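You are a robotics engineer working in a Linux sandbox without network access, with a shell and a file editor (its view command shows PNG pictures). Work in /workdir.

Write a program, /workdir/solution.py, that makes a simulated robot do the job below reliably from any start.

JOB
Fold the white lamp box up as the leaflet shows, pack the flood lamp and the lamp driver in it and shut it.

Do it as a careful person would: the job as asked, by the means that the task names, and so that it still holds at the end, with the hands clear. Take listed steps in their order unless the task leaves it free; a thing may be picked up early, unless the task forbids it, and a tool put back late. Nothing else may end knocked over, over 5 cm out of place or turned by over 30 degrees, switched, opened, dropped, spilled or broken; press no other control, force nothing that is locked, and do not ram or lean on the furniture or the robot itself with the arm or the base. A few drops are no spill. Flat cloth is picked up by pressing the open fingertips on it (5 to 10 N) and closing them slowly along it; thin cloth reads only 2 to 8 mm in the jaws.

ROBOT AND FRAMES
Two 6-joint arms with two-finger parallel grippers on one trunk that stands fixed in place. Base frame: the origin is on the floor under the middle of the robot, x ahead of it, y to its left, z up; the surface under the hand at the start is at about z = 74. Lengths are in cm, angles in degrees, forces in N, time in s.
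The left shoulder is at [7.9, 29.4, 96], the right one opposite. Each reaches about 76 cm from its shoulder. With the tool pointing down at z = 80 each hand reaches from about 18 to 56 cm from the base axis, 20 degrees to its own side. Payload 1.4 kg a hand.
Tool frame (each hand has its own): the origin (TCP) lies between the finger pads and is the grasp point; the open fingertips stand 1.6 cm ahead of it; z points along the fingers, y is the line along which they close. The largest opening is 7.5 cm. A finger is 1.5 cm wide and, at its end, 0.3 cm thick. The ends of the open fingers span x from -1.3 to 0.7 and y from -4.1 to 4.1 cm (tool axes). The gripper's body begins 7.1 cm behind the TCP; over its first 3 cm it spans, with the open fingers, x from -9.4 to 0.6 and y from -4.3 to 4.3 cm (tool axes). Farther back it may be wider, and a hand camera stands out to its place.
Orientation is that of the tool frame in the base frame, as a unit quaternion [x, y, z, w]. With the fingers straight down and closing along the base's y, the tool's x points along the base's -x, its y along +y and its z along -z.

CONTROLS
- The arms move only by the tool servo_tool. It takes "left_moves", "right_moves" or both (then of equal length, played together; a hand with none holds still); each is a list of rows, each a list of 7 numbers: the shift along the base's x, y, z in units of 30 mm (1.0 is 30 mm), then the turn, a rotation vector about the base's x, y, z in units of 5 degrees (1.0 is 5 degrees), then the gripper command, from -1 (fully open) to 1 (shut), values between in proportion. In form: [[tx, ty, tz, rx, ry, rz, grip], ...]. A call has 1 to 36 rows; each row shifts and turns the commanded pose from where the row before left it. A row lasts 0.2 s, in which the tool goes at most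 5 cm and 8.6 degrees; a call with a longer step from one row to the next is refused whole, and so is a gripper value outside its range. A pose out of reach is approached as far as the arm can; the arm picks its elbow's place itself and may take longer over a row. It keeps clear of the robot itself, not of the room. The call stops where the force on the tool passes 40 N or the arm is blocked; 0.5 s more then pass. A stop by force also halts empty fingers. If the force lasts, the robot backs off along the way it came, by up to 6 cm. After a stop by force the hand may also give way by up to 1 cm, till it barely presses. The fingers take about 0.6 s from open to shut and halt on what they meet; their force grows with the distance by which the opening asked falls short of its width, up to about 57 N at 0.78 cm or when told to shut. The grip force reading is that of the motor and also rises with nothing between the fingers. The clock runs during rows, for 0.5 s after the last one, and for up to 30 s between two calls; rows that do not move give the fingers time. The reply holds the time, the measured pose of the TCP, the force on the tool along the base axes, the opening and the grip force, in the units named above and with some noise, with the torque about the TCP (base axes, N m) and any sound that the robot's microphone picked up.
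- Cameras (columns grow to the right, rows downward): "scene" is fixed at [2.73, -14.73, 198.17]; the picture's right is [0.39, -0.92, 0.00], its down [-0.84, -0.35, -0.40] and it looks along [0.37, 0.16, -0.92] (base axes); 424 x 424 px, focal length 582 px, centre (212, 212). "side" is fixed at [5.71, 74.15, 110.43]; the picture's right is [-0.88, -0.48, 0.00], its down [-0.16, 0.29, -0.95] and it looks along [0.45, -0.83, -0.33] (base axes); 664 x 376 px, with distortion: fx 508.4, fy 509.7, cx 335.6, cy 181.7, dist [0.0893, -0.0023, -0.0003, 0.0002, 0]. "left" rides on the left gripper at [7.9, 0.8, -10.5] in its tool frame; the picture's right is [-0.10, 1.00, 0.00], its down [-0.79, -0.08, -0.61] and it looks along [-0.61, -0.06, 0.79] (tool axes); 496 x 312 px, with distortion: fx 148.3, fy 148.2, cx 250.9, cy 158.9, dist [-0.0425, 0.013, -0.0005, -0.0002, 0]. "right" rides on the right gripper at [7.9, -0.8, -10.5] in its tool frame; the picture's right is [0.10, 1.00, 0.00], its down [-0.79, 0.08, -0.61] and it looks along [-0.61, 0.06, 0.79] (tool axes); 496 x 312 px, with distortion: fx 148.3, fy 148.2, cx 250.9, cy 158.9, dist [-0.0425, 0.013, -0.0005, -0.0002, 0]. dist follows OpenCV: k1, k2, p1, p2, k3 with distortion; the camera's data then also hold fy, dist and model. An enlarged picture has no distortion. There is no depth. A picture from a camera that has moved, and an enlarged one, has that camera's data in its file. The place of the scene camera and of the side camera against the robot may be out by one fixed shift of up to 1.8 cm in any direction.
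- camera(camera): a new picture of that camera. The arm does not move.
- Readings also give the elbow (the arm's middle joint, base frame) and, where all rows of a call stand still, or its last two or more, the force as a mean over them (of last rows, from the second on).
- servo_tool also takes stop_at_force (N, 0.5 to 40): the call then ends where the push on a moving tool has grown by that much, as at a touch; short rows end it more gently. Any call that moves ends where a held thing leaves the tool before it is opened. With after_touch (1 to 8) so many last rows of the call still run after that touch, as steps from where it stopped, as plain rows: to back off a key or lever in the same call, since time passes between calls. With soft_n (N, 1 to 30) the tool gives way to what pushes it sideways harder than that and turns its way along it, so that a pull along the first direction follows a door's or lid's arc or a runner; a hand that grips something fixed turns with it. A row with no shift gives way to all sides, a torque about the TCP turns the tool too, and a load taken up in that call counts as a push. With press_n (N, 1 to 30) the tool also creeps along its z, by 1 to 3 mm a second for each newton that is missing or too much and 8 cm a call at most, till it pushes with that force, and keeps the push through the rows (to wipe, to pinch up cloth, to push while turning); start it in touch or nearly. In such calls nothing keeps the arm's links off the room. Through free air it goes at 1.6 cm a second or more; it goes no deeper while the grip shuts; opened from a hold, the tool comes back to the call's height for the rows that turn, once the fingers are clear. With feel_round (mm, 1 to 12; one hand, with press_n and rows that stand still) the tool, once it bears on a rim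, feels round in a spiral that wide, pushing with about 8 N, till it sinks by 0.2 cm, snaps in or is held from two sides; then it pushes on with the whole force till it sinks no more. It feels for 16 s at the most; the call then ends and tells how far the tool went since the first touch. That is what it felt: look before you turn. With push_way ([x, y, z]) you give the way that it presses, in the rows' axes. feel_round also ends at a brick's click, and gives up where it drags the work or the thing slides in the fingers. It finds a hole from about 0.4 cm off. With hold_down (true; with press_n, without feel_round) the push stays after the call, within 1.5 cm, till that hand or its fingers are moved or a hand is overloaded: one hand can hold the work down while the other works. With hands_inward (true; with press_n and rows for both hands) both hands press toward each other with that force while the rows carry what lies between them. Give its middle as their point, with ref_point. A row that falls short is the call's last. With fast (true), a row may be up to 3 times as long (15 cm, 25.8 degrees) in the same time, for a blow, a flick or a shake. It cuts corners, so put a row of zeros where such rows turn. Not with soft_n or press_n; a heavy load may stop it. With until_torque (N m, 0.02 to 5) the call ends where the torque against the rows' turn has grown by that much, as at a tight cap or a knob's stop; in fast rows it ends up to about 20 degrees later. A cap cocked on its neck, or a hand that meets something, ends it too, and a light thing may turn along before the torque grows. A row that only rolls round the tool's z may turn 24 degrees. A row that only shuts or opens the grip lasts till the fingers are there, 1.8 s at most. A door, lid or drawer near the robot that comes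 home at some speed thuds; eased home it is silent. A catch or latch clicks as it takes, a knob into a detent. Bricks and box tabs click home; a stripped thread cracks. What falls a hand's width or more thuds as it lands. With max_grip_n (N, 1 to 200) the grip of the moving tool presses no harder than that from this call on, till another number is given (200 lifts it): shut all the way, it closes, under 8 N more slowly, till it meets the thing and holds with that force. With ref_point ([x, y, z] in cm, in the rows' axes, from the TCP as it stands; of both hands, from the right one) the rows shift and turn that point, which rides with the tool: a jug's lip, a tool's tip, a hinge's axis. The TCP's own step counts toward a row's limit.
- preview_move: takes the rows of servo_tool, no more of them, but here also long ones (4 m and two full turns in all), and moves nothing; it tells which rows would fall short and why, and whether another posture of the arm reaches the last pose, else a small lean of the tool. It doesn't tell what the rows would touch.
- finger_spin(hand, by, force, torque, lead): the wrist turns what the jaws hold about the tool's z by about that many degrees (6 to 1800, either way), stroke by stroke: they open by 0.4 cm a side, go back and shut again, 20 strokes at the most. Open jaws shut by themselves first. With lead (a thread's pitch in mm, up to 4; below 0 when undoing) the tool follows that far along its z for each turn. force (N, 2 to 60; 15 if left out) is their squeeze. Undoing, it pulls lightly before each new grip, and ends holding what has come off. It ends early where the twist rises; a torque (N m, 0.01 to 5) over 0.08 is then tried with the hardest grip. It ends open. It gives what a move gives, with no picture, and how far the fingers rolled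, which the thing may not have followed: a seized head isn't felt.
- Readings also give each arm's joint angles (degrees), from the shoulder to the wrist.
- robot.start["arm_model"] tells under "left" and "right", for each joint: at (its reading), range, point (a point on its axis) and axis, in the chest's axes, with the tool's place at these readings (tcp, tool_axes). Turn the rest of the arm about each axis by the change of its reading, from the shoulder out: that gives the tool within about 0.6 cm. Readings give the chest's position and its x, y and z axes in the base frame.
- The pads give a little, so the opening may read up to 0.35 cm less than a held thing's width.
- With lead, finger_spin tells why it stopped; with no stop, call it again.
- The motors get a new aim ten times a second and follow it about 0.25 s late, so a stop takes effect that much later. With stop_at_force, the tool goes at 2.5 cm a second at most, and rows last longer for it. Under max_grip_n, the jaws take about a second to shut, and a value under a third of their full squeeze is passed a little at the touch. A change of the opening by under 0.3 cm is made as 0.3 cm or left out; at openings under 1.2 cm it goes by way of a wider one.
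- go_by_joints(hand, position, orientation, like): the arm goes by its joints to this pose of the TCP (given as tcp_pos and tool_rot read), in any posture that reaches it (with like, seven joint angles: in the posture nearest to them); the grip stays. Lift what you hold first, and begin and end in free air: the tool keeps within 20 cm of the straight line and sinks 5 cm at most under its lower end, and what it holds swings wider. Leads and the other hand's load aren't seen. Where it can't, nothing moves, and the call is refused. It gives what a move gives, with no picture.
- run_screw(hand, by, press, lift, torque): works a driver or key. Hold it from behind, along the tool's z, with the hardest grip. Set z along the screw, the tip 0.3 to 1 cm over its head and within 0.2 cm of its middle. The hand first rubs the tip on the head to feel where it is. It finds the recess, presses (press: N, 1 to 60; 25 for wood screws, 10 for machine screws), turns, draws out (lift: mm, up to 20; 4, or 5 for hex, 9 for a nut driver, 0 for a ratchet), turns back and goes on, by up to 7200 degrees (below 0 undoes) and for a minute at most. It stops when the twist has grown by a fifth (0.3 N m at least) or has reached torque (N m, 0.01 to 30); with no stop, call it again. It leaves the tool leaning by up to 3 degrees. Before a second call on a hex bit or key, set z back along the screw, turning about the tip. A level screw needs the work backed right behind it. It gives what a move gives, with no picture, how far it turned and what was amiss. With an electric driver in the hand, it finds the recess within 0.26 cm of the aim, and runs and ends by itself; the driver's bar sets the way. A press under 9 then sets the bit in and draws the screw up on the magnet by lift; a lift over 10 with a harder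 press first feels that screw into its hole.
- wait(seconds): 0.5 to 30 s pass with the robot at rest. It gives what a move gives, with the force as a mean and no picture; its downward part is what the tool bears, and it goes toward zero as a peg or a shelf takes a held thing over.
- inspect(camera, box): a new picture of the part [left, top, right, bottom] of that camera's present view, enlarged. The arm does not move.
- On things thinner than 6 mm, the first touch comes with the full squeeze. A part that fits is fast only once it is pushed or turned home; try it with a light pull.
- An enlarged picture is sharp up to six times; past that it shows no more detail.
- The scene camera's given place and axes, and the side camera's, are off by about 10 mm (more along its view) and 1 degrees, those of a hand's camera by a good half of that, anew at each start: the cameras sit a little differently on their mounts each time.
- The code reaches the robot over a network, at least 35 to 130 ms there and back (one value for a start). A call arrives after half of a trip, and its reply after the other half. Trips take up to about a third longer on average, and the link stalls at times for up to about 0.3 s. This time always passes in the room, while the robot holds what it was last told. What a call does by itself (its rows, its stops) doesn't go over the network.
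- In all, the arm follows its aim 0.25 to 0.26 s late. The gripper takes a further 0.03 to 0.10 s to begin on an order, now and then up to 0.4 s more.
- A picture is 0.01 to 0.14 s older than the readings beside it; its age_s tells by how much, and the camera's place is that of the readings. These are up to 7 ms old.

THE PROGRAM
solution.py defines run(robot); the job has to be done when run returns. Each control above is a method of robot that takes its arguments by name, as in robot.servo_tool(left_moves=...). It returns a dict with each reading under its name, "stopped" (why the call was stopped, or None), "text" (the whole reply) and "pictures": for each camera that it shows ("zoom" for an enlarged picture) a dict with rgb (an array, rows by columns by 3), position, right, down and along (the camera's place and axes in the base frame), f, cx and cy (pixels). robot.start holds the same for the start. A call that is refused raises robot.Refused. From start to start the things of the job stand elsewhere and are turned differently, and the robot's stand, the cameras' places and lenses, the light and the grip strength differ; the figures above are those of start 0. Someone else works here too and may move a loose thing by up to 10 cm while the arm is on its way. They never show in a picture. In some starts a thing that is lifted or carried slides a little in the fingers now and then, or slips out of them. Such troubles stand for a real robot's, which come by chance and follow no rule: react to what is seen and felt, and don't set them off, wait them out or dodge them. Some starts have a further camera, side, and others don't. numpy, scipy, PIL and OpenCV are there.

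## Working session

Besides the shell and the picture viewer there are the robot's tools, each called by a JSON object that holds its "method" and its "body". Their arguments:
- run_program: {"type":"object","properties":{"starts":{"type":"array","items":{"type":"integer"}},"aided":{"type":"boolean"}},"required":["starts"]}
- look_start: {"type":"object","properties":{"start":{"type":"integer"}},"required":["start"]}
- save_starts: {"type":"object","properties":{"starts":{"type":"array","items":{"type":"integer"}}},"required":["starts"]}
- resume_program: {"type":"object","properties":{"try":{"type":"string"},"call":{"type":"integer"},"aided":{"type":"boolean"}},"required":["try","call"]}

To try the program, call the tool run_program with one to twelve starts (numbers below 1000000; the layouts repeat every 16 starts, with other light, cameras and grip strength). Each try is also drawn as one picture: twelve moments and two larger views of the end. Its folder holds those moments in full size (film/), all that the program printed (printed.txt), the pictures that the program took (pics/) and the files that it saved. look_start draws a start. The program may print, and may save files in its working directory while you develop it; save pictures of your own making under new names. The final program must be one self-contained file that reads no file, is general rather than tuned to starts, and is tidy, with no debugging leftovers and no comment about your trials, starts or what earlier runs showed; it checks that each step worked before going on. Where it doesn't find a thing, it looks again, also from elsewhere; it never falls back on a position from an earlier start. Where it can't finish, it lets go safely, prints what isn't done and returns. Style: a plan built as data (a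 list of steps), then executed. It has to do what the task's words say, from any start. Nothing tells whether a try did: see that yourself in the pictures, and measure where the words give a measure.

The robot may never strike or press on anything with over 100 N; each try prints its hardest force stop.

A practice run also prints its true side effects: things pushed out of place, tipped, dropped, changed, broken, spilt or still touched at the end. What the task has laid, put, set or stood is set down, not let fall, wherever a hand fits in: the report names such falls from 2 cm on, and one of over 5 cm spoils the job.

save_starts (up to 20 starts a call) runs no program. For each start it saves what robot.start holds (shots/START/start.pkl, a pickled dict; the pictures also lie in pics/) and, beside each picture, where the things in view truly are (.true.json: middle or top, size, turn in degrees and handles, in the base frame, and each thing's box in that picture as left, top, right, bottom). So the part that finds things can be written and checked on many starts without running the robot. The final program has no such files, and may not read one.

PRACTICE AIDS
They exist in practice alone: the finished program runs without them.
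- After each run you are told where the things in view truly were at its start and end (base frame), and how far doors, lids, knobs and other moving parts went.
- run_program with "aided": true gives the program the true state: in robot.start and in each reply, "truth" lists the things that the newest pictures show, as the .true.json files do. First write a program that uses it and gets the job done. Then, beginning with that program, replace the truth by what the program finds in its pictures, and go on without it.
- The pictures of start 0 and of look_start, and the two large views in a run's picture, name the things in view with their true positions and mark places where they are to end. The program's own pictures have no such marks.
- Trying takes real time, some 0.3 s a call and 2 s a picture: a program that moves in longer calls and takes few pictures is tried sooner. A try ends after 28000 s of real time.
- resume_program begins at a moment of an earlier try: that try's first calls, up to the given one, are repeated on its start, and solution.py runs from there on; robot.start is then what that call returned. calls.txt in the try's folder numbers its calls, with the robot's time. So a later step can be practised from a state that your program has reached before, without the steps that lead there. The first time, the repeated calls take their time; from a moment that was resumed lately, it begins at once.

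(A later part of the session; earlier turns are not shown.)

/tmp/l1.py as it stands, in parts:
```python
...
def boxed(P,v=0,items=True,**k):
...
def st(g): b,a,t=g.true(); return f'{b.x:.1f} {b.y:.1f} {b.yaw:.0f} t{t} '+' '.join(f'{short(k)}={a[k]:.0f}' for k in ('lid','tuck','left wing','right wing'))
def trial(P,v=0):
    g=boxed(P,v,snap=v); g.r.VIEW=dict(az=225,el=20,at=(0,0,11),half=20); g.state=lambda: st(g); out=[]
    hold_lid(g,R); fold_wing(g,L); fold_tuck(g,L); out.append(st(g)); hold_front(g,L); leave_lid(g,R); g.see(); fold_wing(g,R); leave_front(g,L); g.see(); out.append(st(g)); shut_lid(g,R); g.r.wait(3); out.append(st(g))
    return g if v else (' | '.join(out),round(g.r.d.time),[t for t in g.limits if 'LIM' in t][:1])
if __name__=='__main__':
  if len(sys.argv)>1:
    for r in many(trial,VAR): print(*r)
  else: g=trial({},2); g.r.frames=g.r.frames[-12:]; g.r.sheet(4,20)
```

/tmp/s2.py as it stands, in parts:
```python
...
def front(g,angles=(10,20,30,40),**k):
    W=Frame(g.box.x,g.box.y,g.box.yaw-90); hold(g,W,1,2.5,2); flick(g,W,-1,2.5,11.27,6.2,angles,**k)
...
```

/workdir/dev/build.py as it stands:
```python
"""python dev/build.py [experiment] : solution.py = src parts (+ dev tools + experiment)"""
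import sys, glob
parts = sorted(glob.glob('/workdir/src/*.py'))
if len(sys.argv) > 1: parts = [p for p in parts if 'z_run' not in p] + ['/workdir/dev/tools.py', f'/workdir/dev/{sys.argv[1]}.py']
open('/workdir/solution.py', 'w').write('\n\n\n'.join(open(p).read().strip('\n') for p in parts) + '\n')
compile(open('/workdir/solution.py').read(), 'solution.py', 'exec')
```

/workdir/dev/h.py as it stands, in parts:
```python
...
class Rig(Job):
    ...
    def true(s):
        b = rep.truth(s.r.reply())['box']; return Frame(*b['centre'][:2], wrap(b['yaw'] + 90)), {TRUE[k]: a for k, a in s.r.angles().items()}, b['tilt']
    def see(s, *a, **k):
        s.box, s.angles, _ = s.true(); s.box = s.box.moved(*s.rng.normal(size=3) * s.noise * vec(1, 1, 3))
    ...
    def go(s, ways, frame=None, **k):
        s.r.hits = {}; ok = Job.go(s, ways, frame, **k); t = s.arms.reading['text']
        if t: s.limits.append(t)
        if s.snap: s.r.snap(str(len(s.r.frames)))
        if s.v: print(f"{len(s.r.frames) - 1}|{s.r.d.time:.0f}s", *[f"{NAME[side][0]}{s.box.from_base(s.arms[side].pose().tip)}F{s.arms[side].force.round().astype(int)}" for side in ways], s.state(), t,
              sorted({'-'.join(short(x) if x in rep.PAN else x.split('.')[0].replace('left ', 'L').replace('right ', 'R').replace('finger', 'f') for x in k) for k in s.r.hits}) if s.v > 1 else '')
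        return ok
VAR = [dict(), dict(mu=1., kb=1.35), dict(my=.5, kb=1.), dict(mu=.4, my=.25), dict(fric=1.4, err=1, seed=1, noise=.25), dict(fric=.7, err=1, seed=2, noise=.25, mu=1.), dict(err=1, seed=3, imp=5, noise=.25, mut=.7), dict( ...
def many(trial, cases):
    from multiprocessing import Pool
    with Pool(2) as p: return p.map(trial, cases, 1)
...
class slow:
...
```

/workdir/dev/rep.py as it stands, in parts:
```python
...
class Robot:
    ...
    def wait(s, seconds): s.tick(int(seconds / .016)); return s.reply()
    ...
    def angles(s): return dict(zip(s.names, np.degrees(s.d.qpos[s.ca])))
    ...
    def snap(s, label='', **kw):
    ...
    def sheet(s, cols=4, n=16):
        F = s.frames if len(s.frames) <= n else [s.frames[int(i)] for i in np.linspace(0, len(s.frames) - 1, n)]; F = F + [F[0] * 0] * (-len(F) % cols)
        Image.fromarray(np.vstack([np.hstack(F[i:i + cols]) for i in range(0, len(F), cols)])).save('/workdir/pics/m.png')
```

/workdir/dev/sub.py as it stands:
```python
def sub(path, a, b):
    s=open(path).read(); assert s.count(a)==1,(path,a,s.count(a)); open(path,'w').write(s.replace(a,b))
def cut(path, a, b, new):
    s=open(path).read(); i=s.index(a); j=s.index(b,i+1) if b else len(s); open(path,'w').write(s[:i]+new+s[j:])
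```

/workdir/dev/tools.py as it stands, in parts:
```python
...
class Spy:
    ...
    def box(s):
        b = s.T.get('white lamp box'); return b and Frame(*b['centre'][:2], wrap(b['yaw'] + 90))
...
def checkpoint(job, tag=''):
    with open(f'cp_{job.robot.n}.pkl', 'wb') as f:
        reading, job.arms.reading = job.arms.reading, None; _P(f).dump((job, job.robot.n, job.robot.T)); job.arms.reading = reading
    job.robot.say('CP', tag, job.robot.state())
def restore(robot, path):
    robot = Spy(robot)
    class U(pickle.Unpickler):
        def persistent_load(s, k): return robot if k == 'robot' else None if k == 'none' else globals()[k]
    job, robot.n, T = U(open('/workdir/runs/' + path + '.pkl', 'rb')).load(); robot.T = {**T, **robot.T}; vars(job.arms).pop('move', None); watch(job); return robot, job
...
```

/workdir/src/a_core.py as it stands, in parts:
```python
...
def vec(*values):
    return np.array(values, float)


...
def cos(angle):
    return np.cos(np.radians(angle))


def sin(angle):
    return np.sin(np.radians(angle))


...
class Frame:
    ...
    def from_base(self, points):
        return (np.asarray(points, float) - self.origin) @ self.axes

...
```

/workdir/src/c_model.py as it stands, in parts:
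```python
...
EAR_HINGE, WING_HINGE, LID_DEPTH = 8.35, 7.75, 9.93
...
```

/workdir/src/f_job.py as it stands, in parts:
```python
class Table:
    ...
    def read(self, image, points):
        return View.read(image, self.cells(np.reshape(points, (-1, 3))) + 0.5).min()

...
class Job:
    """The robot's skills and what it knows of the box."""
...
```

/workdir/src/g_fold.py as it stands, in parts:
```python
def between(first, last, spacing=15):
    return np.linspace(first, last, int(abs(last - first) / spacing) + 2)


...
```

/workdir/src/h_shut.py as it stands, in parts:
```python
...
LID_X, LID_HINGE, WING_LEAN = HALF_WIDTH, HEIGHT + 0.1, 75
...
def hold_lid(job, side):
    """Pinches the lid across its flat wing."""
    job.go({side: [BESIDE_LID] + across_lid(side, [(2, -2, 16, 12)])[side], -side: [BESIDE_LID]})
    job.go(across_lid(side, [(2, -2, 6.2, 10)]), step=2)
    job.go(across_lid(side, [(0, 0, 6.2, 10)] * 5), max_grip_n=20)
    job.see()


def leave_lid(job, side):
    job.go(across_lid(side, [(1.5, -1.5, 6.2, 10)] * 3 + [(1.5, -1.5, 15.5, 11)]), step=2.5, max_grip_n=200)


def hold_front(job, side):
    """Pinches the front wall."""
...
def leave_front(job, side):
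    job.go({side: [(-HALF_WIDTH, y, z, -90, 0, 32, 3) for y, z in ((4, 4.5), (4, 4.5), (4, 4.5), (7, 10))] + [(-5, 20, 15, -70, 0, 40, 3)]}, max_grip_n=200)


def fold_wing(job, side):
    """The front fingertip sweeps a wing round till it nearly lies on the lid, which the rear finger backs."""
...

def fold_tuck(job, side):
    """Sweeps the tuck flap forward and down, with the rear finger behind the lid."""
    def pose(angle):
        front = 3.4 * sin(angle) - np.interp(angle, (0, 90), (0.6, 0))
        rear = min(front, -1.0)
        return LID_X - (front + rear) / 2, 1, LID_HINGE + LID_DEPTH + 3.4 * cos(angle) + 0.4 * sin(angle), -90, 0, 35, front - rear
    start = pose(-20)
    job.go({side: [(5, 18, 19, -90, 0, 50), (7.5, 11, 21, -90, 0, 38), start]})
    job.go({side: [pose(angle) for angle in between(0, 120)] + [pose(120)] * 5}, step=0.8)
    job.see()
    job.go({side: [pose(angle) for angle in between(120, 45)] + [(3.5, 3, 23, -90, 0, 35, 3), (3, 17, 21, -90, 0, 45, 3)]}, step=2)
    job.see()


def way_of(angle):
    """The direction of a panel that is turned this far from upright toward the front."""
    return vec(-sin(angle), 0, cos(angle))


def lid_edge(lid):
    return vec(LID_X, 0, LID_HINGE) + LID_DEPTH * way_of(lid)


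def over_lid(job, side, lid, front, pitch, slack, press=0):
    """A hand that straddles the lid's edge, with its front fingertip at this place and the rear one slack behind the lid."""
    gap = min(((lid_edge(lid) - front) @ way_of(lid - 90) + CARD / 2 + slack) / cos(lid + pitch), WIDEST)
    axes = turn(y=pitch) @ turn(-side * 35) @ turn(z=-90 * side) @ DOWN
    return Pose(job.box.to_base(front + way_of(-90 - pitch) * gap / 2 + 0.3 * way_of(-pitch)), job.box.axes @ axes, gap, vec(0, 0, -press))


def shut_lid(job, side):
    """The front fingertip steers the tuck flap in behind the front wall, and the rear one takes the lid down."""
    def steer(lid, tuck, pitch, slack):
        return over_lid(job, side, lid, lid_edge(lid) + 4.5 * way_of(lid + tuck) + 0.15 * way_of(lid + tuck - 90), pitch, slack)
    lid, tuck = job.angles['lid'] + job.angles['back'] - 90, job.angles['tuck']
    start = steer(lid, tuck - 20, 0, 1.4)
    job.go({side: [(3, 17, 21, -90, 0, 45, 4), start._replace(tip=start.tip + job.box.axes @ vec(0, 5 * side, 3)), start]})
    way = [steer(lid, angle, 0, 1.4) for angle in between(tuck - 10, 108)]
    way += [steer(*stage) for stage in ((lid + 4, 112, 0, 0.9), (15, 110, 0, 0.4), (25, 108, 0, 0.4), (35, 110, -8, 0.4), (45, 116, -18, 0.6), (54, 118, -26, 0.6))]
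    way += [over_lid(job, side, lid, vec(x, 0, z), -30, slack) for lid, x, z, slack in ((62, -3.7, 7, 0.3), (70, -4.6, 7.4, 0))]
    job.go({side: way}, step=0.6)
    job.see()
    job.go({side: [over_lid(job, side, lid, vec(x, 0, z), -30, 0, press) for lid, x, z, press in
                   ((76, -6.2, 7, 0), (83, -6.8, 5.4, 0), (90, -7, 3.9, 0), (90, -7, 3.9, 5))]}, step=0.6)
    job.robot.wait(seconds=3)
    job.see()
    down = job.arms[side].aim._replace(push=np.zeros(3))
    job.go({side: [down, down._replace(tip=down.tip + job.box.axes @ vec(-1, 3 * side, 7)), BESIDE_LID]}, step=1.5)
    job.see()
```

View /workdir/pics/m.png

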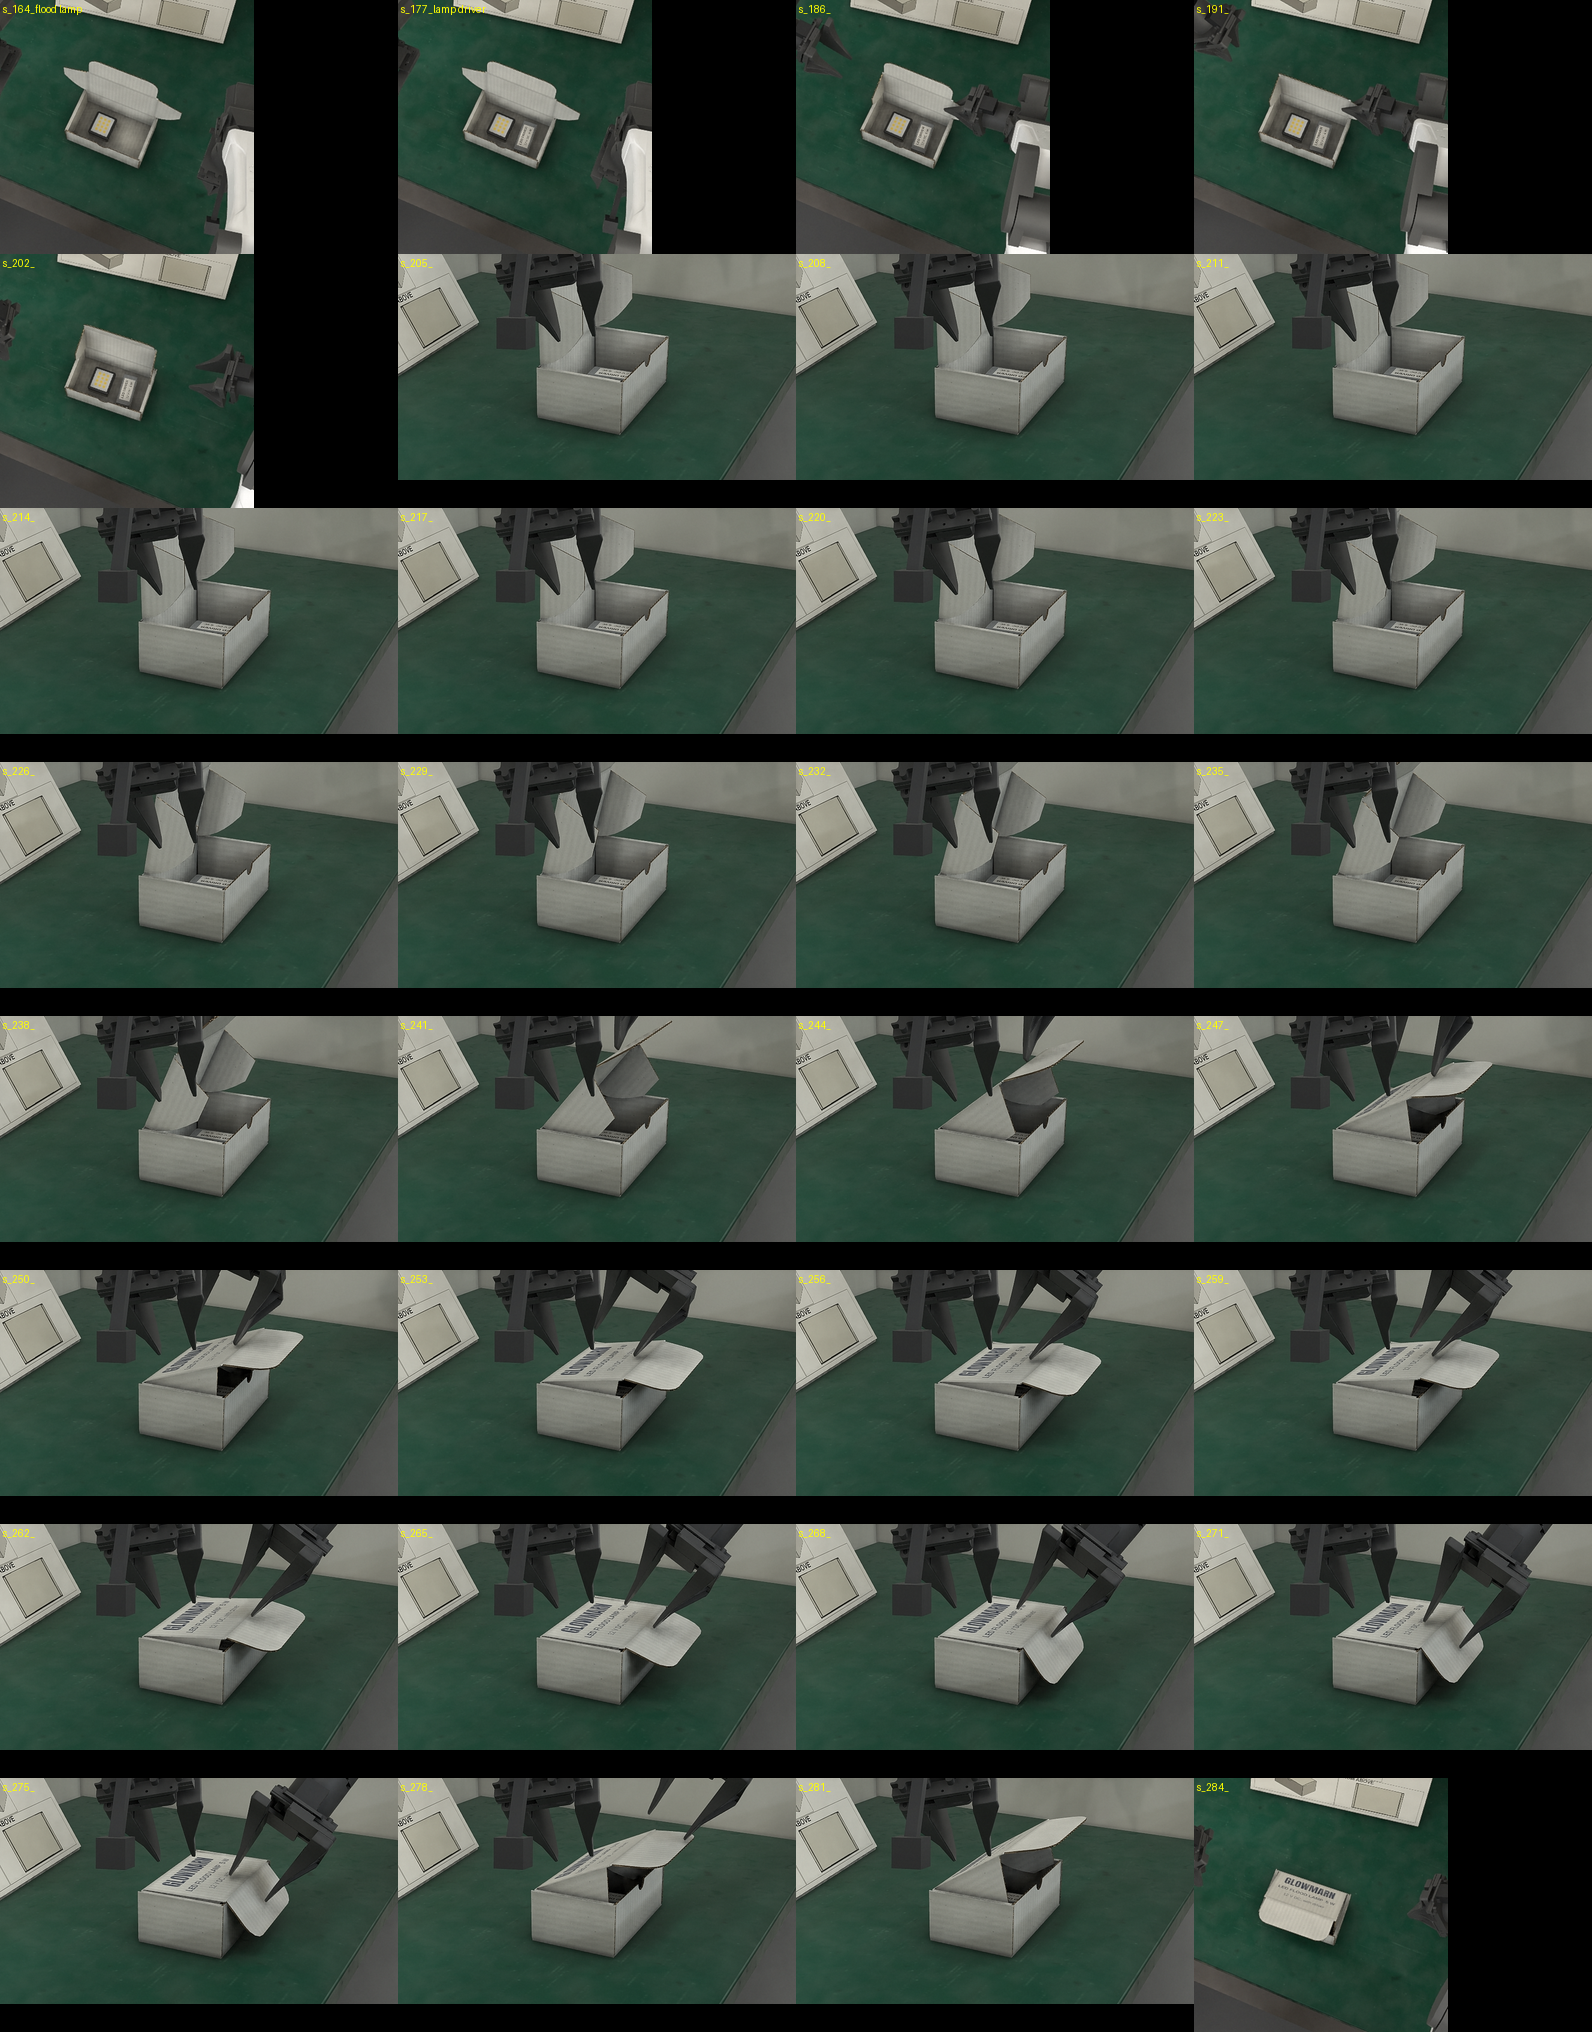

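```bash
cd /workdir
python - <<'EOF'
exec(open('dev/sub.py').read())
cut('src/h_shut.py','def fold_tuck','', '''def way_of(angle):
    """The direction of a panel that is turned this far from upright toward the front."""
    return vec(-sin(angle), 0, cos(angle))


def on_lid(lid, y, posture, force=0.0, radius=7.5, off=0.0):
    """A fingertip on the outside of the lid."""
    normal = way_of(lid - 90)
    return (*(vec(LID_X, y, LID_HINGE) + radius * way_of(lid) + (0.45 + off) * normal), *posture, 0, -force * normal)


def on_tuck(lid, tuck, y, posture, force=0.0, radius=4.0, off=0.0):
    """A fingertip on the outside of the tuck flap."""
    normal = way_of(lid + tuck - 90)
    tip = vec(LID_X, y, LID_HINGE) + LID_DEPTH * way_of(lid) + radius * way_of(lid + tuck) + (0.45 + off) * normal
    return (*tip, *posture, 0, -force * normal)


def lid_angle(job):
    return job.angles['lid'] + job.angles['back'] - 90


def fold_tuck(job, side):
    """A fingertip sweeps the tuck flap forward and down."""
    lid, start, posture = lid_angle(job), job.angles['tuck'], (0, -5, 55)
    job.go({side: [(6, 18, 20, *posture), on_tuck(lid, start, 9, posture, off=2), on_tuck(lid, start, 2, posture, off=1.5)]})
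    way = [on_tuck(lid, angle, 2, posture, 2) for angle in between(start, TUCK_OVERFOLD)]
    job.go({side: way + way[-1:] * 3}, step=1.0)
    job.see()
    job.go({side: [on_tuck(lid, angle, 2, posture) for angle in between(TUCK_OVERFOLD, 50)] + [(0, 17, 22, *posture)]}, step=2)
    job.see()


TUCK_OVERFOLD = 125


def shut_lid(job, side):
    """One fingertip steers the tuck flap in behind the front wall; the other hand follows the lid and presses it down."""
    lid, tuck, steering, pressing = lid_angle(job), job.angles['tuck'], (0, -20, 35), (0, 0, 42)
    job.go({side: [(-2, 16, 22, *steering), on_tuck(lid, tuck, 1.5, steering, off=1.5)],
            -side: [(8, 17, 17, *pressing), on_lid(lid, 4.5, pressing, off=2)]})
    job.go({side: [on_tuck(lid + share * 4, tuck + share * (90 - tuck), 1.5, steering, share) for share in (0, 0.5, 1)]
            + [on_tuck(lid + 9, 105, 1.5, steering, 1), on_tuck(max(lid + 14, 18), 117, 1.5, steering, 1)]}, step=0.6)
    job.see()
    lids = between(max(lid + 18, 24), 60, 8)
    job.go({side: [on_tuck(angle, 117, 1.5, steering, 1) for angle in lids], -side: [on_lid(angle, 4.5, pressing, off=0.7) for angle in lids]}, step=0.7)
    job.see()
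    job.go({side: [(x, 1.5, z, *steering) for x, z in ((-4.2, 7.7), (-5.5, 8), (-8, 9))],
            -side: [on_lid(angle, 4.5, pressing, 1) for angle in (64, 69, 74)]}, step=0.5)
    job.see()
    job.go({side: [(-6, 18, 14, *steering)]})
    job.go({-side: [on_lid(angle, 4.5, pressing, force) for angle, force in ((82, 2), (90, 3), (92, 6))]}, step=0.6)
    job.robot.wait(seconds=6)
    job.see()
    job.go({-side: [on_lid(90, 4.5, pressing), on_lid(90, 4.5, pressing, off=3), (-2, 18, 14, *pressing)]}, step=1.5)
    job.see()
''')
EOF
cat >> dev/h.py <<'EOF'
VAR2 = VAR + [dict(muf=.6, my=.45), dict(muf=.7, mu=.5, err=1, seed=5, noise=.3)]
EOF
sed -i 's/many(trial,VAR)/many(trial,VAR2)/' /tmp/l1.py; time python /tmp/l1.py all
```

```text
40.2 0.1 -1 t0 lid=6 tuck=67 lw=92 rw=-0 | 40.4 0.3 1 t0 lid=1 tuck=67 lw=92 rw=91 | 41.1 0.1 4 t0 lid=57 tuck=56 lw=92 rw=91 81 []
40.2 0.1 -1 t0 lid=6 tuck=68 lw=92 rw=-0 | 40.4 0.3 1 t0 lid=1 tuck=66 lw=92 rw=91 | 41.1 0.1 4 t0 lid=57 tuck=55 lw=92 rw=91 81 []
40.5 0.1 1 t0 lid=3 tuck=68 lw=89 rw=1 | 40.8 0.4 2 t0 lid=1 tuck=67 lw=89 rw=82 | 41.6 0.2 7 t0 lid=63 tuck=54 lw=89 rw=88 81 []
40.2 0.1 -1 t0 lid=6 tuck=67 lw=93 rw=-0 | 40.3 0.2 -0 t0 lid=1 tuck=66 lw=93 rw=93 | 40.5 0.1 1 t0 lid=60 tuck=56 lw=93 rw=93 81 []
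40.9 -0.3 -4 t14 lid=21 tuck=74 lw=53 rw=0 | 40.3 1.0 10 t0 lid=3 tuck=63 lw=53 rw=59 | 40.3 1.1 11 t0 lid=49 tuck=62 lw=7 rw=7 81 []
40.3 -0.0 -0 t0 lid=7 tuck=69 lw=94 rw=-0 | 40.8 0.6 4 t0 lid=0 tuck=68 lw=94 rw=72 | 43.0 13.9 92 t0 lid=6 tuck=77 lw=94 rw=70 81 ['LIMIT right [  -3.   52.   77.   79.   18. -118.] wrist [ 48. -32.  94.] cam [ 48. -32.  81.]']
39.8 0.1 -1 t0 lid=5 tuck=68 lw=92 rw=-0 | 40.0 0.4 2 t0 lid=1 tuck=67 lw=92 rw=85 | 40.8 0.3 5 t0 lid=64 tuck=54 lw=92 rw=88 81 []
40.7 0.1 0 t0 lid=5 tuck=65 lw=96 rw=0 | 40.7 0.2 3 t0 lid=-1 tuck=64 lw=96 rw=92 | 43.5 -1.2 -3 t0 lid=57 tuck=51 lw=96 rw=92 81 ['LIMIT right [  -3.   49.   82.   73.   18. -115.] wrist [ 47. -32.  95.] cam [ 47. -32.  81.]']
40.2 0.1 -0 t0 lid=6 tuck=67 lw=91 rw=0 | 40.5 0.4 2 t0 lid=1 tuck=66 lw=91 rw=88 | 41.1 0.2 5 t0 lid=57 tuck=54 lw=91 rw=88 81 []
40.2 0.1 -1 t0 lid=6 tuck=68 lw=94 rw=-0 | 40.4 0.3 2 t0 lid=1 tuck=67 lw=94 rw=86 | 40.6 0.3 3 t0 lid=60 tuck=57 lw=94 rw=88 81 []
real	1m34.953s
user	2m58.488s
sys	0m0.189s
```

```bash
cd /workdir && cat > /tmp/l2.py <<'EOF'
exec(open('/tmp/l1.py').read().split('def trial')[0])
import pickle
def flapped(P,v=0):
    g=boxed(P,0); g.state=lambda: st(g); r=g.r
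    for n,a,top in (('tuck flap',66,125),('left lid wing',90,165),('right lid wing',84,155)):
        i=r.names.index(n); r.d.joint(n).qpos=np.radians(a); r.top[i]=np.radians(top); r.ref[i]=np.radians(a-3); r.extra[i]=np.radians(3); r.z[i]=np.radians(a); r.m.qpos_spring[r.ca[i]]=np.radians(a)
    r.wait(.5); g.see(); return g
if __name__=='__main__':
    g=flapped({}); print(st(g)); g.v=2; g.snap=1; g.r.VIEW=dict(az=268,el=5,at=(0,0,11),half=14)
    with slow(g): shut_lid(g,R)
    g.r.frames=g.r.frames[1:17]; g.r.sheet()
EOF
time python /tmp/l2.py | cut -c1-220
```

```text
40.5 0.0 0 t0 lid=0 tuck=66 lw=90 rw=84
0|3s r[ -2.2 -16.1  21.9]F[0 0 0] l[ 8.1 17.1 16.9]F[0 0 0] 40.5 0.0 0 t0 lid=0 tuck=66 lw=90 rw=84  []
1|5s r[ 2.2 -1.6 19.6]F[0 0 0] l[ 7.4  4.5 13.8]F[0 0 0] 40.5 0.0 0 t0 lid=0 tuck=66 lw=90 rw=84  []
2|6s r[ 1.6 -1.6 18. ]F[0 0 0] 40.5 0.0 0 t0 lid=0 tuck=72 lw=90 rw=84  ['Rf-1-tf']
3|7s r[ 0.8 -1.6 17.2]F[0 0 0] 40.5 0.0 0 t0 lid=4 tuck=78 lw=90 rw=84  ['Rf-1-tf']
4|8s r[ 0.2 -1.6 16.1]F[0 0 1] 40.5 -0.0 0 t0 lid=6 tuck=90 lw=90 rw=84  ['Rf-1-tf']
5|9s r[-0.2 -1.6 14.9]F[0 0 1] 40.5 -0.0 0 t0 lid=9 tuck=103 lw=90 rw=84  ['Rf-1-tf']
6|10s r[-0.7 -1.6 13.5]F[ 0 -1  2] 40.5 0.0 0 t0 lid=16 tuck=119 lw=90 rw=84  ['Rf-1-tf']
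7|12s r[-1.4 -1.6 12.9]F[-1 -1  2] l[ 3.   4.6 13.6]F[0 0 0] 40.5 0.0 0 t0 lid=21 tuck=120 lw=90 rw=84  ['Rf-1-tf']
8|13s r[-2.1 -1.5 12.2]F[-1 -1  2] l[ 2.2  4.6 13.3]F[0 0 0] 40.5 0.0 0 t0 lid=27 tuck=119 lw=90 rw=86  ['Lf1-lid', 'Rf-1-tf']
9|14s r[-2.8 -1.5 11.3]F[-1 -1  2] l[ 1.5  4.7 12.8]F[0 0 0] 40.5 0.0 0 t0 lid=42 tuck=110 lw=90 rw=88  ['Lf1-lid', 'Rf-1-tf']
10|15s r[-3.6 -1.5  9.8]F[-2 -1  2] l[ 0.5  4.6 12.3]F[0 0 0] 40.6 0.0 0 t6 lid=61 tuck=97 lw=90 rw=88  ['Lf1-lid', 'Rf-1-tf']
11|16s r[-4.3 -1.4  9.1]F[-5 -2  6] l[-0.2  4.6 11.7]F[0 0 0] 40.6 0.0 0 t5 lid=66 tuck=91 lw=90 rw=88  ['Lf1-lid', 'Rf-1-tf']
12|17s r[-5.8 -1.4  7.3]F[-5 -3  4] l[-0.9  4.6 11. ]F[0 0 0] 40.6 0.0 0 t2 lid=76 tuck=74 lw=90 rw=88  ['Lf1-lid', 'Rf-1-tf']
13|18s r[-5.9 -1.4  7.3]F[-2  0  0] l[-1.9  4.8  9.8]F[0 1 1] 40.7 -0.0 1 t0 lid=75 tuck=74 lw=90 rw=88  ['Lf1-lid', 'Rf-1-tf']
14|20s r[-5.7 -1.7  7.8]F[0 0 0] l[-2.2  4.8  9.2]F[0 0 1] 40.7 -0.0 1 t0 lid=79 tuck=69 lw=90 rw=88  ['Lf1-lid', 'Rf-1-tf']
15|21s r[-8.1 -1.7  8.9]F[0 0 0] l[-2.4  4.7  8.6]F[0 0 1] 40.7 -0.0 1 t0 lid=82 tuck=62 lw=90 rw=88  ['Lf1-lid']
16|23s r[ -6.  -18.   13.9]F[0 0 0] 40.7 -0.0 1 t0 lid=80 tuck=63 lw=90 rw=88  ['Lf1-lid']
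17|24s l[-3.   4.8  7.5]F[0 0 2] 40.7 -0.0 1 t0 lid=83 tuck=62 lw=90 rw=88  ['Lf1-lid']
18|25s l[-3.   4.8  6.9]F[-1  2  6] 40.7 -0.0 1 t0 lid=87 tuck=56 lw=90 rw=88  ['Lf1-lid']
19|26s l[-3.   4.8  6.8]F[-1  1  9] 40.7 -0.0 1 t0 lid=87 tuck=49 lw=90 rw=88  ['Lf1-lid']
20|32s l[-2.7  4.5  7. ]F[0 0 0] 40.8 -0.0 1 t0 lid=86 tuck=56 lw=90 rw=88  ['Lf1-lid']
21|33s l[-2.3  4.3  9.9]F[0 0 0] 40.8 -0.0 1 t0 lid=66 tuck=57 lw=90 rw=88  ['Lf1-lid']
22|36s l[-1.9 18.  13.9]F[0 0 0] 40.8 -0.0 1 t0 lid=62 tuck=57 lw=90 rw=88  ['Lf1-lid']
real	0m12.817s
user	0m12.843s
sys	0m0.109s
```

View /workdir/pics/m.png

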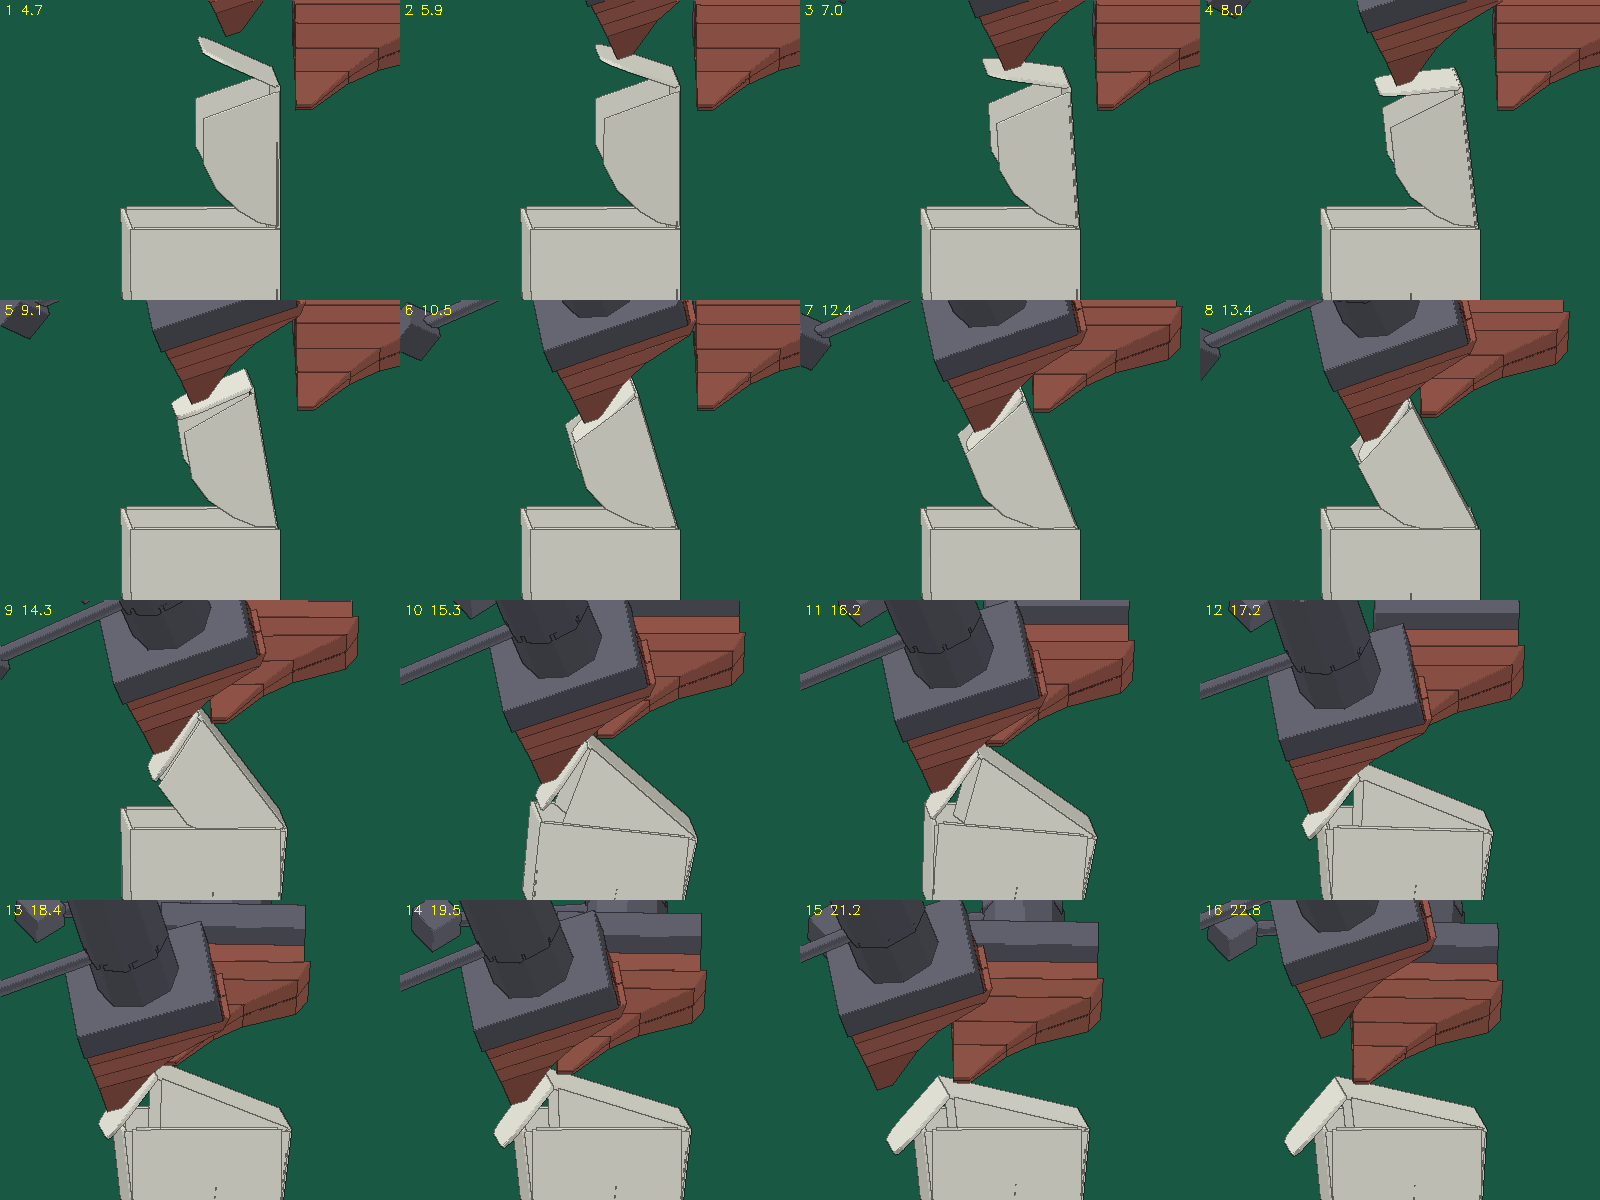

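```bash
cd /workdir && sed -i 's/job.angles\[.tuck.\], (0, -20, 35), (0, 0, 42)/job.angles['"'"'tuck'"'"'], (-70, -25, 35), (0, 0, 42)/; s/1\.5, steering/2, steering/g; s/(x, 1.5, z, \*steering)/(x, 2, z, *steering)/' src/h_shut.py && time python /tmp/l2.py | cut -c1-220 | tail -18
cat > /tmp/l3.py <<'EOF'
exec(open('/tmp/l2.py').read().split("if __name__")[0])
def trial(P):
    g=flapped(P); out=[]; see=g.see
    def s2(): see(); out.append(st(g))
    g.see=s2; shut_lid(g,R); g.r.wait(3); out.append(st(g)); return ' | '.join(o.split(' ',3)[3].split(' lw')[0] for o in out[:-1]), out[-1], [t for t in g.limits if 'LIM' in t][:1]
for r in many(trial,VAR2): print(*r)
EOF
python /tmp/l3.py
```

```text
5|10s r[-0.2 -2.1 15. ]F[0 0 1] 40.5 0.0 0 t0 lid=9 tuck=104 lw=90 rw=84  ['Rf-1-tf', 'Rf1-tf']
6|12s r[-0.7 -2.1 13.6]F[0 0 2] 40.5 0.0 0 t0 lid=16 tuck=118 lw=90 rw=84  ['Rf-1-tf']
7|14s r[-1.4 -2.1 12.8]F[-1  0  2] l[ 3.   4.6 13.6]F[0 0 0] 40.5 0.0 0 t0 lid=22 tuck=120 lw=90 rw=84  ['Rf-1-tf']
8|15s r[-2.2 -2.1 11.8]F[-1  0  1] l[ 2.2  4.6 13.3]F[0 0 0] 40.5 0.0 0 t0 lid=30 tuck=120 lw=90 rw=87  ['Rf-1-tf']
9|15s r[-2.8 -2.  10.9]F[-1  0  1] l[ 1.3  4.6 12.9]F[0 0 0] 40.5 0.0 0 t0 lid=37 tuck=119 lw=90 rw=88  ['Rf-1-tf']
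10|16s r[-3.4 -2.   9.8]F[-1  0  1] l[ 0.5  4.6 12.3]F[0 0 0] 40.5 0.0 0 t0 lid=45 tuck=118 lw=90 rw=88  ['Rf-1-tf']
11|17s r[-3.9 -2.   8.6]F[-1  0  1] l[-0.2  4.6 11.7]F[0 0 0] 40.5 0.0 0 t0 lid=53 tuck=118 lw=90 rw=88  ['Rf-1-tf']
12|18s r[-4.1 -2.   7.4]F[-1  0  1] l[-0.9  4.6 11. ]F[0 0 0] 40.5 0.0 0 t0 lid=61 tuck=117 lw=90 rw=88  ['Rf-1-tf']
13|20s r[-5.  -2.1  7.2]F[-1  0  0] l[-1.7  4.7  9.9]F[0 1 2] 40.5 0.0 0 t0 lid=65 tuck=103 lw=90 rw=88  ['Lf1-lid', 'Rf-1-tf']
14|21s r[-5.8 -2.3  7.7]F[0 0 0] l[-1.9  4.7  9.5]F[0 0 1] 40.5 0.0 0 t0 lid=68 tuck=100 lw=90 rw=88  ['Lf1-lid', 'Rf-1-tf']
15|22s r[-8. -2.  9.]F[0 0 0] l[-2.1  4.7  8.8]F[0 0 1] 40.5 0.0 0 t0 lid=73 tuck=99 lw=90 rw=88  ['Lf1-lid']
16|24s r[ -6.  -18.1  13.9]F[0 0 0] 40.5 0.0 0 t0 lid=73 tuck=99 lw=90 rw=88  ['Lf1-lid']
17|25s l[-2.4  4.7  7.5]F[0 0 1] 40.5 0.0 0 t0 lid=82 tuck=95 lw=90 rw=88  ['Lf1-lid']
18|26s l[-2.5  4.7  6.3]F[ 0 -1  1] 40.5 0.0 0 t0 lid=92 tuck=88 lw=90 rw=88  ['Lf1-lid']
19|27s l[-2.5  4.7  6.2]F[0 0 7] 40.5 0.0 0 t0 lid=92 tuck=87 lw=90 rw=88  ['Lf1-lid']
20|34s l[-2.3  4.5  6.7]F[0 0 0] 40.5 0.0 0 t0 lid=91 tuck=88 lw=90 rw=88  ['Lf1-lid']
21|35s l[-2.4  4.5  9.7]F[0 0 0] 40.5 0.0 0 t0 lid=91 tuck=88 lw=90 rw=88  []
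22|37s l[-1.9 18.  14. ]F[0 0 0] 40.5 0.0 0 t0 lid=91 tuck=88 lw=90 rw=88  []
t0 lid=16 tuck=118 | t0 lid=61 tuck=118 | t0 lid=73 tuck=99 | t0 lid=92 tuck=87 | t0 lid=91 tuck=88 40.5 0.0 0 t0 lid=91 tuck=88 lw=90 rw=88 []
t0 lid=16 tuck=118 | t0 lid=58 tuck=119 | t0 lid=72 tuck=99 | t0 lid=92 tuck=87 | t0 lid=92 tuck=88 40.5 0.0 0 t0 lid=92 tuck=88 lw=90 rw=88 []
t0 lid=14 tuck=117 | t0 lid=61 tuck=116 | t0 lid=72 tuck=99 | t0 lid=92 tuck=87 | t0 lid=91 tuck=88 40.5 0.0 0 t0 lid=91 tuck=88 lw=90 rw=88 []
t0 lid=17 tuck=119 | t0 lid=64 tuck=117 | t0 lid=74 tuck=98 | t0 lid=94 tuck=85 | t0 lid=92 tuck=87 40.5 -0.0 0 t0 lid=92 tuck=87 lw=90 rw=88 []
t0 lid=17 tuck=116 | t0 lid=58 tuck=113 | t0 lid=72 tuck=99 | t0 lid=92 tuck=87 | t0 lid=91 tuck=88 40.5 0.0 0 t0 lid=91 tuck=88 lw=90 rw=88 []
t0 lid=17 tuck=123 | t0 lid=53 tuck=123 | t0 lid=72 tuck=99 | t0 lid=92 tuck=87 | t0 lid=91 tuck=88 40.5 0.0 0 t0 lid=91 tuck=88 lw=90 rw=88 []
t0 lid=17 tuck=123 | t0 lid=59 tuck=118 | t0 lid=71 tuck=99 | t0 lid=92 tuck=87 | t0 lid=91 tuck=88 40.5 0.0 0 t0 lid=91 tuck=88 lw=90 rw=88 []
t0 lid=14 tuck=117 | t0 lid=59 tuck=118 | t0 lid=75 tuck=98 | t0 lid=92 tuck=87 | t0 lid=91 tuck=88 40.5 -0.1 1 t0 lid=91 tuck=88 lw=90 rw=88 []
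t0 lid=15 tuck=118 | t0 lid=55 tuck=118 | t0 lid=71 tuck=99 | t0 lid=92 tuck=87 | t0 lid=91 tuck=88 40.5 0.0 0 t0 lid=91 tuck=88 lw=90 rw=88 []
t0 lid=17 tuck=123 | t0 lid=52 tuck=124 | t0 lid=72 tuck=99 | t0 lid=92 tuck=87 | t0 lid=91 tuck=88 40.5 0.0 0 t0 lid=91 tuck=88 lw=90 rw=88 []
real	0m9.746s
user	0m9.829s
sys	0m0.102s
```

```bash
cd /workdir && cat > dev/e29.py <<'EOF'
Job.see = true_see
def run(robot):
    robot, g = restore(robot, '042_start0/cp_178'); g.see(); L, R = 1, -1
    hold_lid(g, R); fold_wing(g, L); fold_tuck(g, L); hold_front(g, L); leave_lid(g, R); g.see(); fold_wing(g, R); leave_front(g, L); g.see(); checkpoint(g, 'flaps')
    shut_lid(g, L)
    robot.wait(seconds=20); g.see(); snap(g); snap(g, '', 'side', 110)
EOF
python dev/build.py e29
cat > /tmp/l4.py <<'EOF'
exec(open('/tmp/l1.py').read().split('def trial')[0])
g=boxed(VAR[4],0); g.state=lambda: st(g); g.r.VIEW=dict(az=180,el=80,at=(3,3,11),half=14)
hold_lid(g,R); g.v=2; g.snap=1; print('err',g.box.from_base(g.true()[0].origin), g.r.off['left'])
with slow(g): fold_wing(g,L)
g.r.frames=g.r.frames[1:17]; g.r.sheet()
EOF
(python /tmp/l4.py > /tmp/l4.txt 2>&1 &)
```

```text
(no output)
```

{"method": "resume_program", "body": {"try": "042_start0", "call": 178, "aided": true}}

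```text
start 0: the program ran to its end; ended at 510 s after 32 calls; force stops 0; side effects: none; picture: runs/043_start0/film.png
truly, at the start (base frame, cm): white lamp box middle [44.1, 5.0, 74.1], turned -27.0 degrees; flood lamp middle [42.2, 34.8, 75.2], turned 115.0 degrees; white lamp box inside top [44.3, 5.4, 74.2], turned -27.0 degrees; lamp driver middle [49.5, -24.1, 74.9], turned 42.0 degrees; white lamp box left back ear middle [38.3, 16.9, 74.1], turned to 0.0 degrees (shut 90.0, open 0.0); white lamp box left lid wing middle [42.5, 24.2, 74.1], turned to 0.0 degrees (shut 90.0, open 0.0); white lamp box left inner wall middle [27.8, 13.2, 74.1], turned to -0.0 degrees (shut 90.0, open 0.0); white lamp box left wall top middle [30.7, 11.8, 74.1], turned to -0.0 degrees (shut 90.0, open 0.0); white lamp box left outer wall middle [33.7, 10.3, 74.1], turned to -0.0 degrees (shut 90.0, open 0.0); white lamp box front wall middle [40.4, -2.3, 74.1], turned to 0.0 degrees (shut 90.0, open 0.0); white lamp box left front ear middle [31.1, 2.6, 74.1], turned to -0.0 degrees (shut 90.0, open 0.0); white lamp box back wall middle [47.8, 12.4, 74.1], turned to -0.0 degrees (shut 90.0, open 0.0); white lamp box lid middle [51.4, 19.6, 74.1], turned to -0.0 degrees (shut 90.0, open 0.0); white lamp box right front ear middle [50.0, -6.9, 74.1], turned to -0.0 degrees (shut 90.0, open 0.0); white lamp box tuck flap middle [54.9, 26.5, 74.1], turned to -0.0 degrees (shut 90.0, open 0.0); white lamp box right outer wall middle [54.6, -0.2, 74.1], turned to -0.0 degrees (shut 90.0, open 0.0)
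truly, at the end (base frame, cm): white lamp box middle [40.8, -0.3, 74.1], turned -88.0 degrees; flood lamp middle [41.0, 1.9, 75.4], turned -179.0 degrees; white lamp box inside top [41.2, -0.3, 74.2], turned -88.0 degrees; lamp driver middle [41.2, -4.0, 75.1], turned 6.0 degrees; white lamp box right lid wing middle [40.6, -8.1, 81.1], turned to 88.3 degrees (shut 90.0, open 0.0); white lamp box right wall top middle [41.1, -8.7, 80.3], turned to 91.5 degrees (shut 90.0, open 0.0); white lamp box left lid wing middle [40.0, 7.5, 81.1], turned to 88.8 degrees (shut 90.0, open 0.0); white lamp box left wall top middle [40.5, 8.1, 80.3], turned to 93.1 degrees (shut 90.0, open 0.0); white lamp box right outer wall middle [41.1, -8.9, 77.2], turned to 89.6 degrees (shut 90.0, open 0.0); white lamp box right inner wall middle [41.1, -8.4, 77.3], turned to 87.8 degrees (shut 90.0, open 0.0); white lamp box left outer wall middle [40.5, 8.3, 77.2], turned to 89.6 degrees (shut 90.0, open 0.0); white lamp box left inner wall middle [40.5, 7.8, 77.3], turned to 86.3 degrees (shut 90.0, open 0.0); white lamp box tuck flap middle [34.9, -0.5, 84.7], turned to 54.6 degrees (shut 90.0, open 0.0); white lamp box lid middle [41.6, -0.3, 83.0], turned to 55.7 degrees (shut 90.0, open 0.0); white lamp box front wall middle [35.8, -0.5, 77.2], turned to 90.8 degrees (shut 90.0, open 0.0); white lamp box back wall middle [45.9, -0.1, 77.2], turned to 91.2 degrees (shut 90.0, open 0.0)
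truly, parts that move: white lamp box left back ear turns from 90 (shut) to 0 (open) degrees: 0 at the start, 0 to 89.5 on the way, 89.5 at the end; white lamp box left lid wing turns from 90 (shut) to 0 (open) degrees: 0 at the start, 0 to 162.6 on the way, 88.8 at the end; white lamp box left inner wall turns from 90 (shut) to 0 (open) degrees: -0 at the start, -0 to 86.3 on the way, 86.3 at the end; white lamp box left wall top turns from 90 (shut) to 0 (open) degrees: -0 at the start, -0 to 93.3 on the way, 93.1 at the end; white lamp box left outer wall turns from 90 (shut) to 0 (open) degrees: -0 at the start, -0 to 89.6 on the way, 89.6 at the end; white lamp box front wall turns from 90 (shut) to 0 (open) degrees: 0 at the start, 0 to 91.3 on the way, 90.8 at the end; white lamp box left front ear turns from 90 (shut) to 0 (open) degrees: -0 at the start, -0 to -0 on the way, -0 at the end; white lamp box back wall turns from 90 (shut) to 0 (open) degrees: -0 at the start, -0 to 91.3 on the way, 91.2 at the end
```

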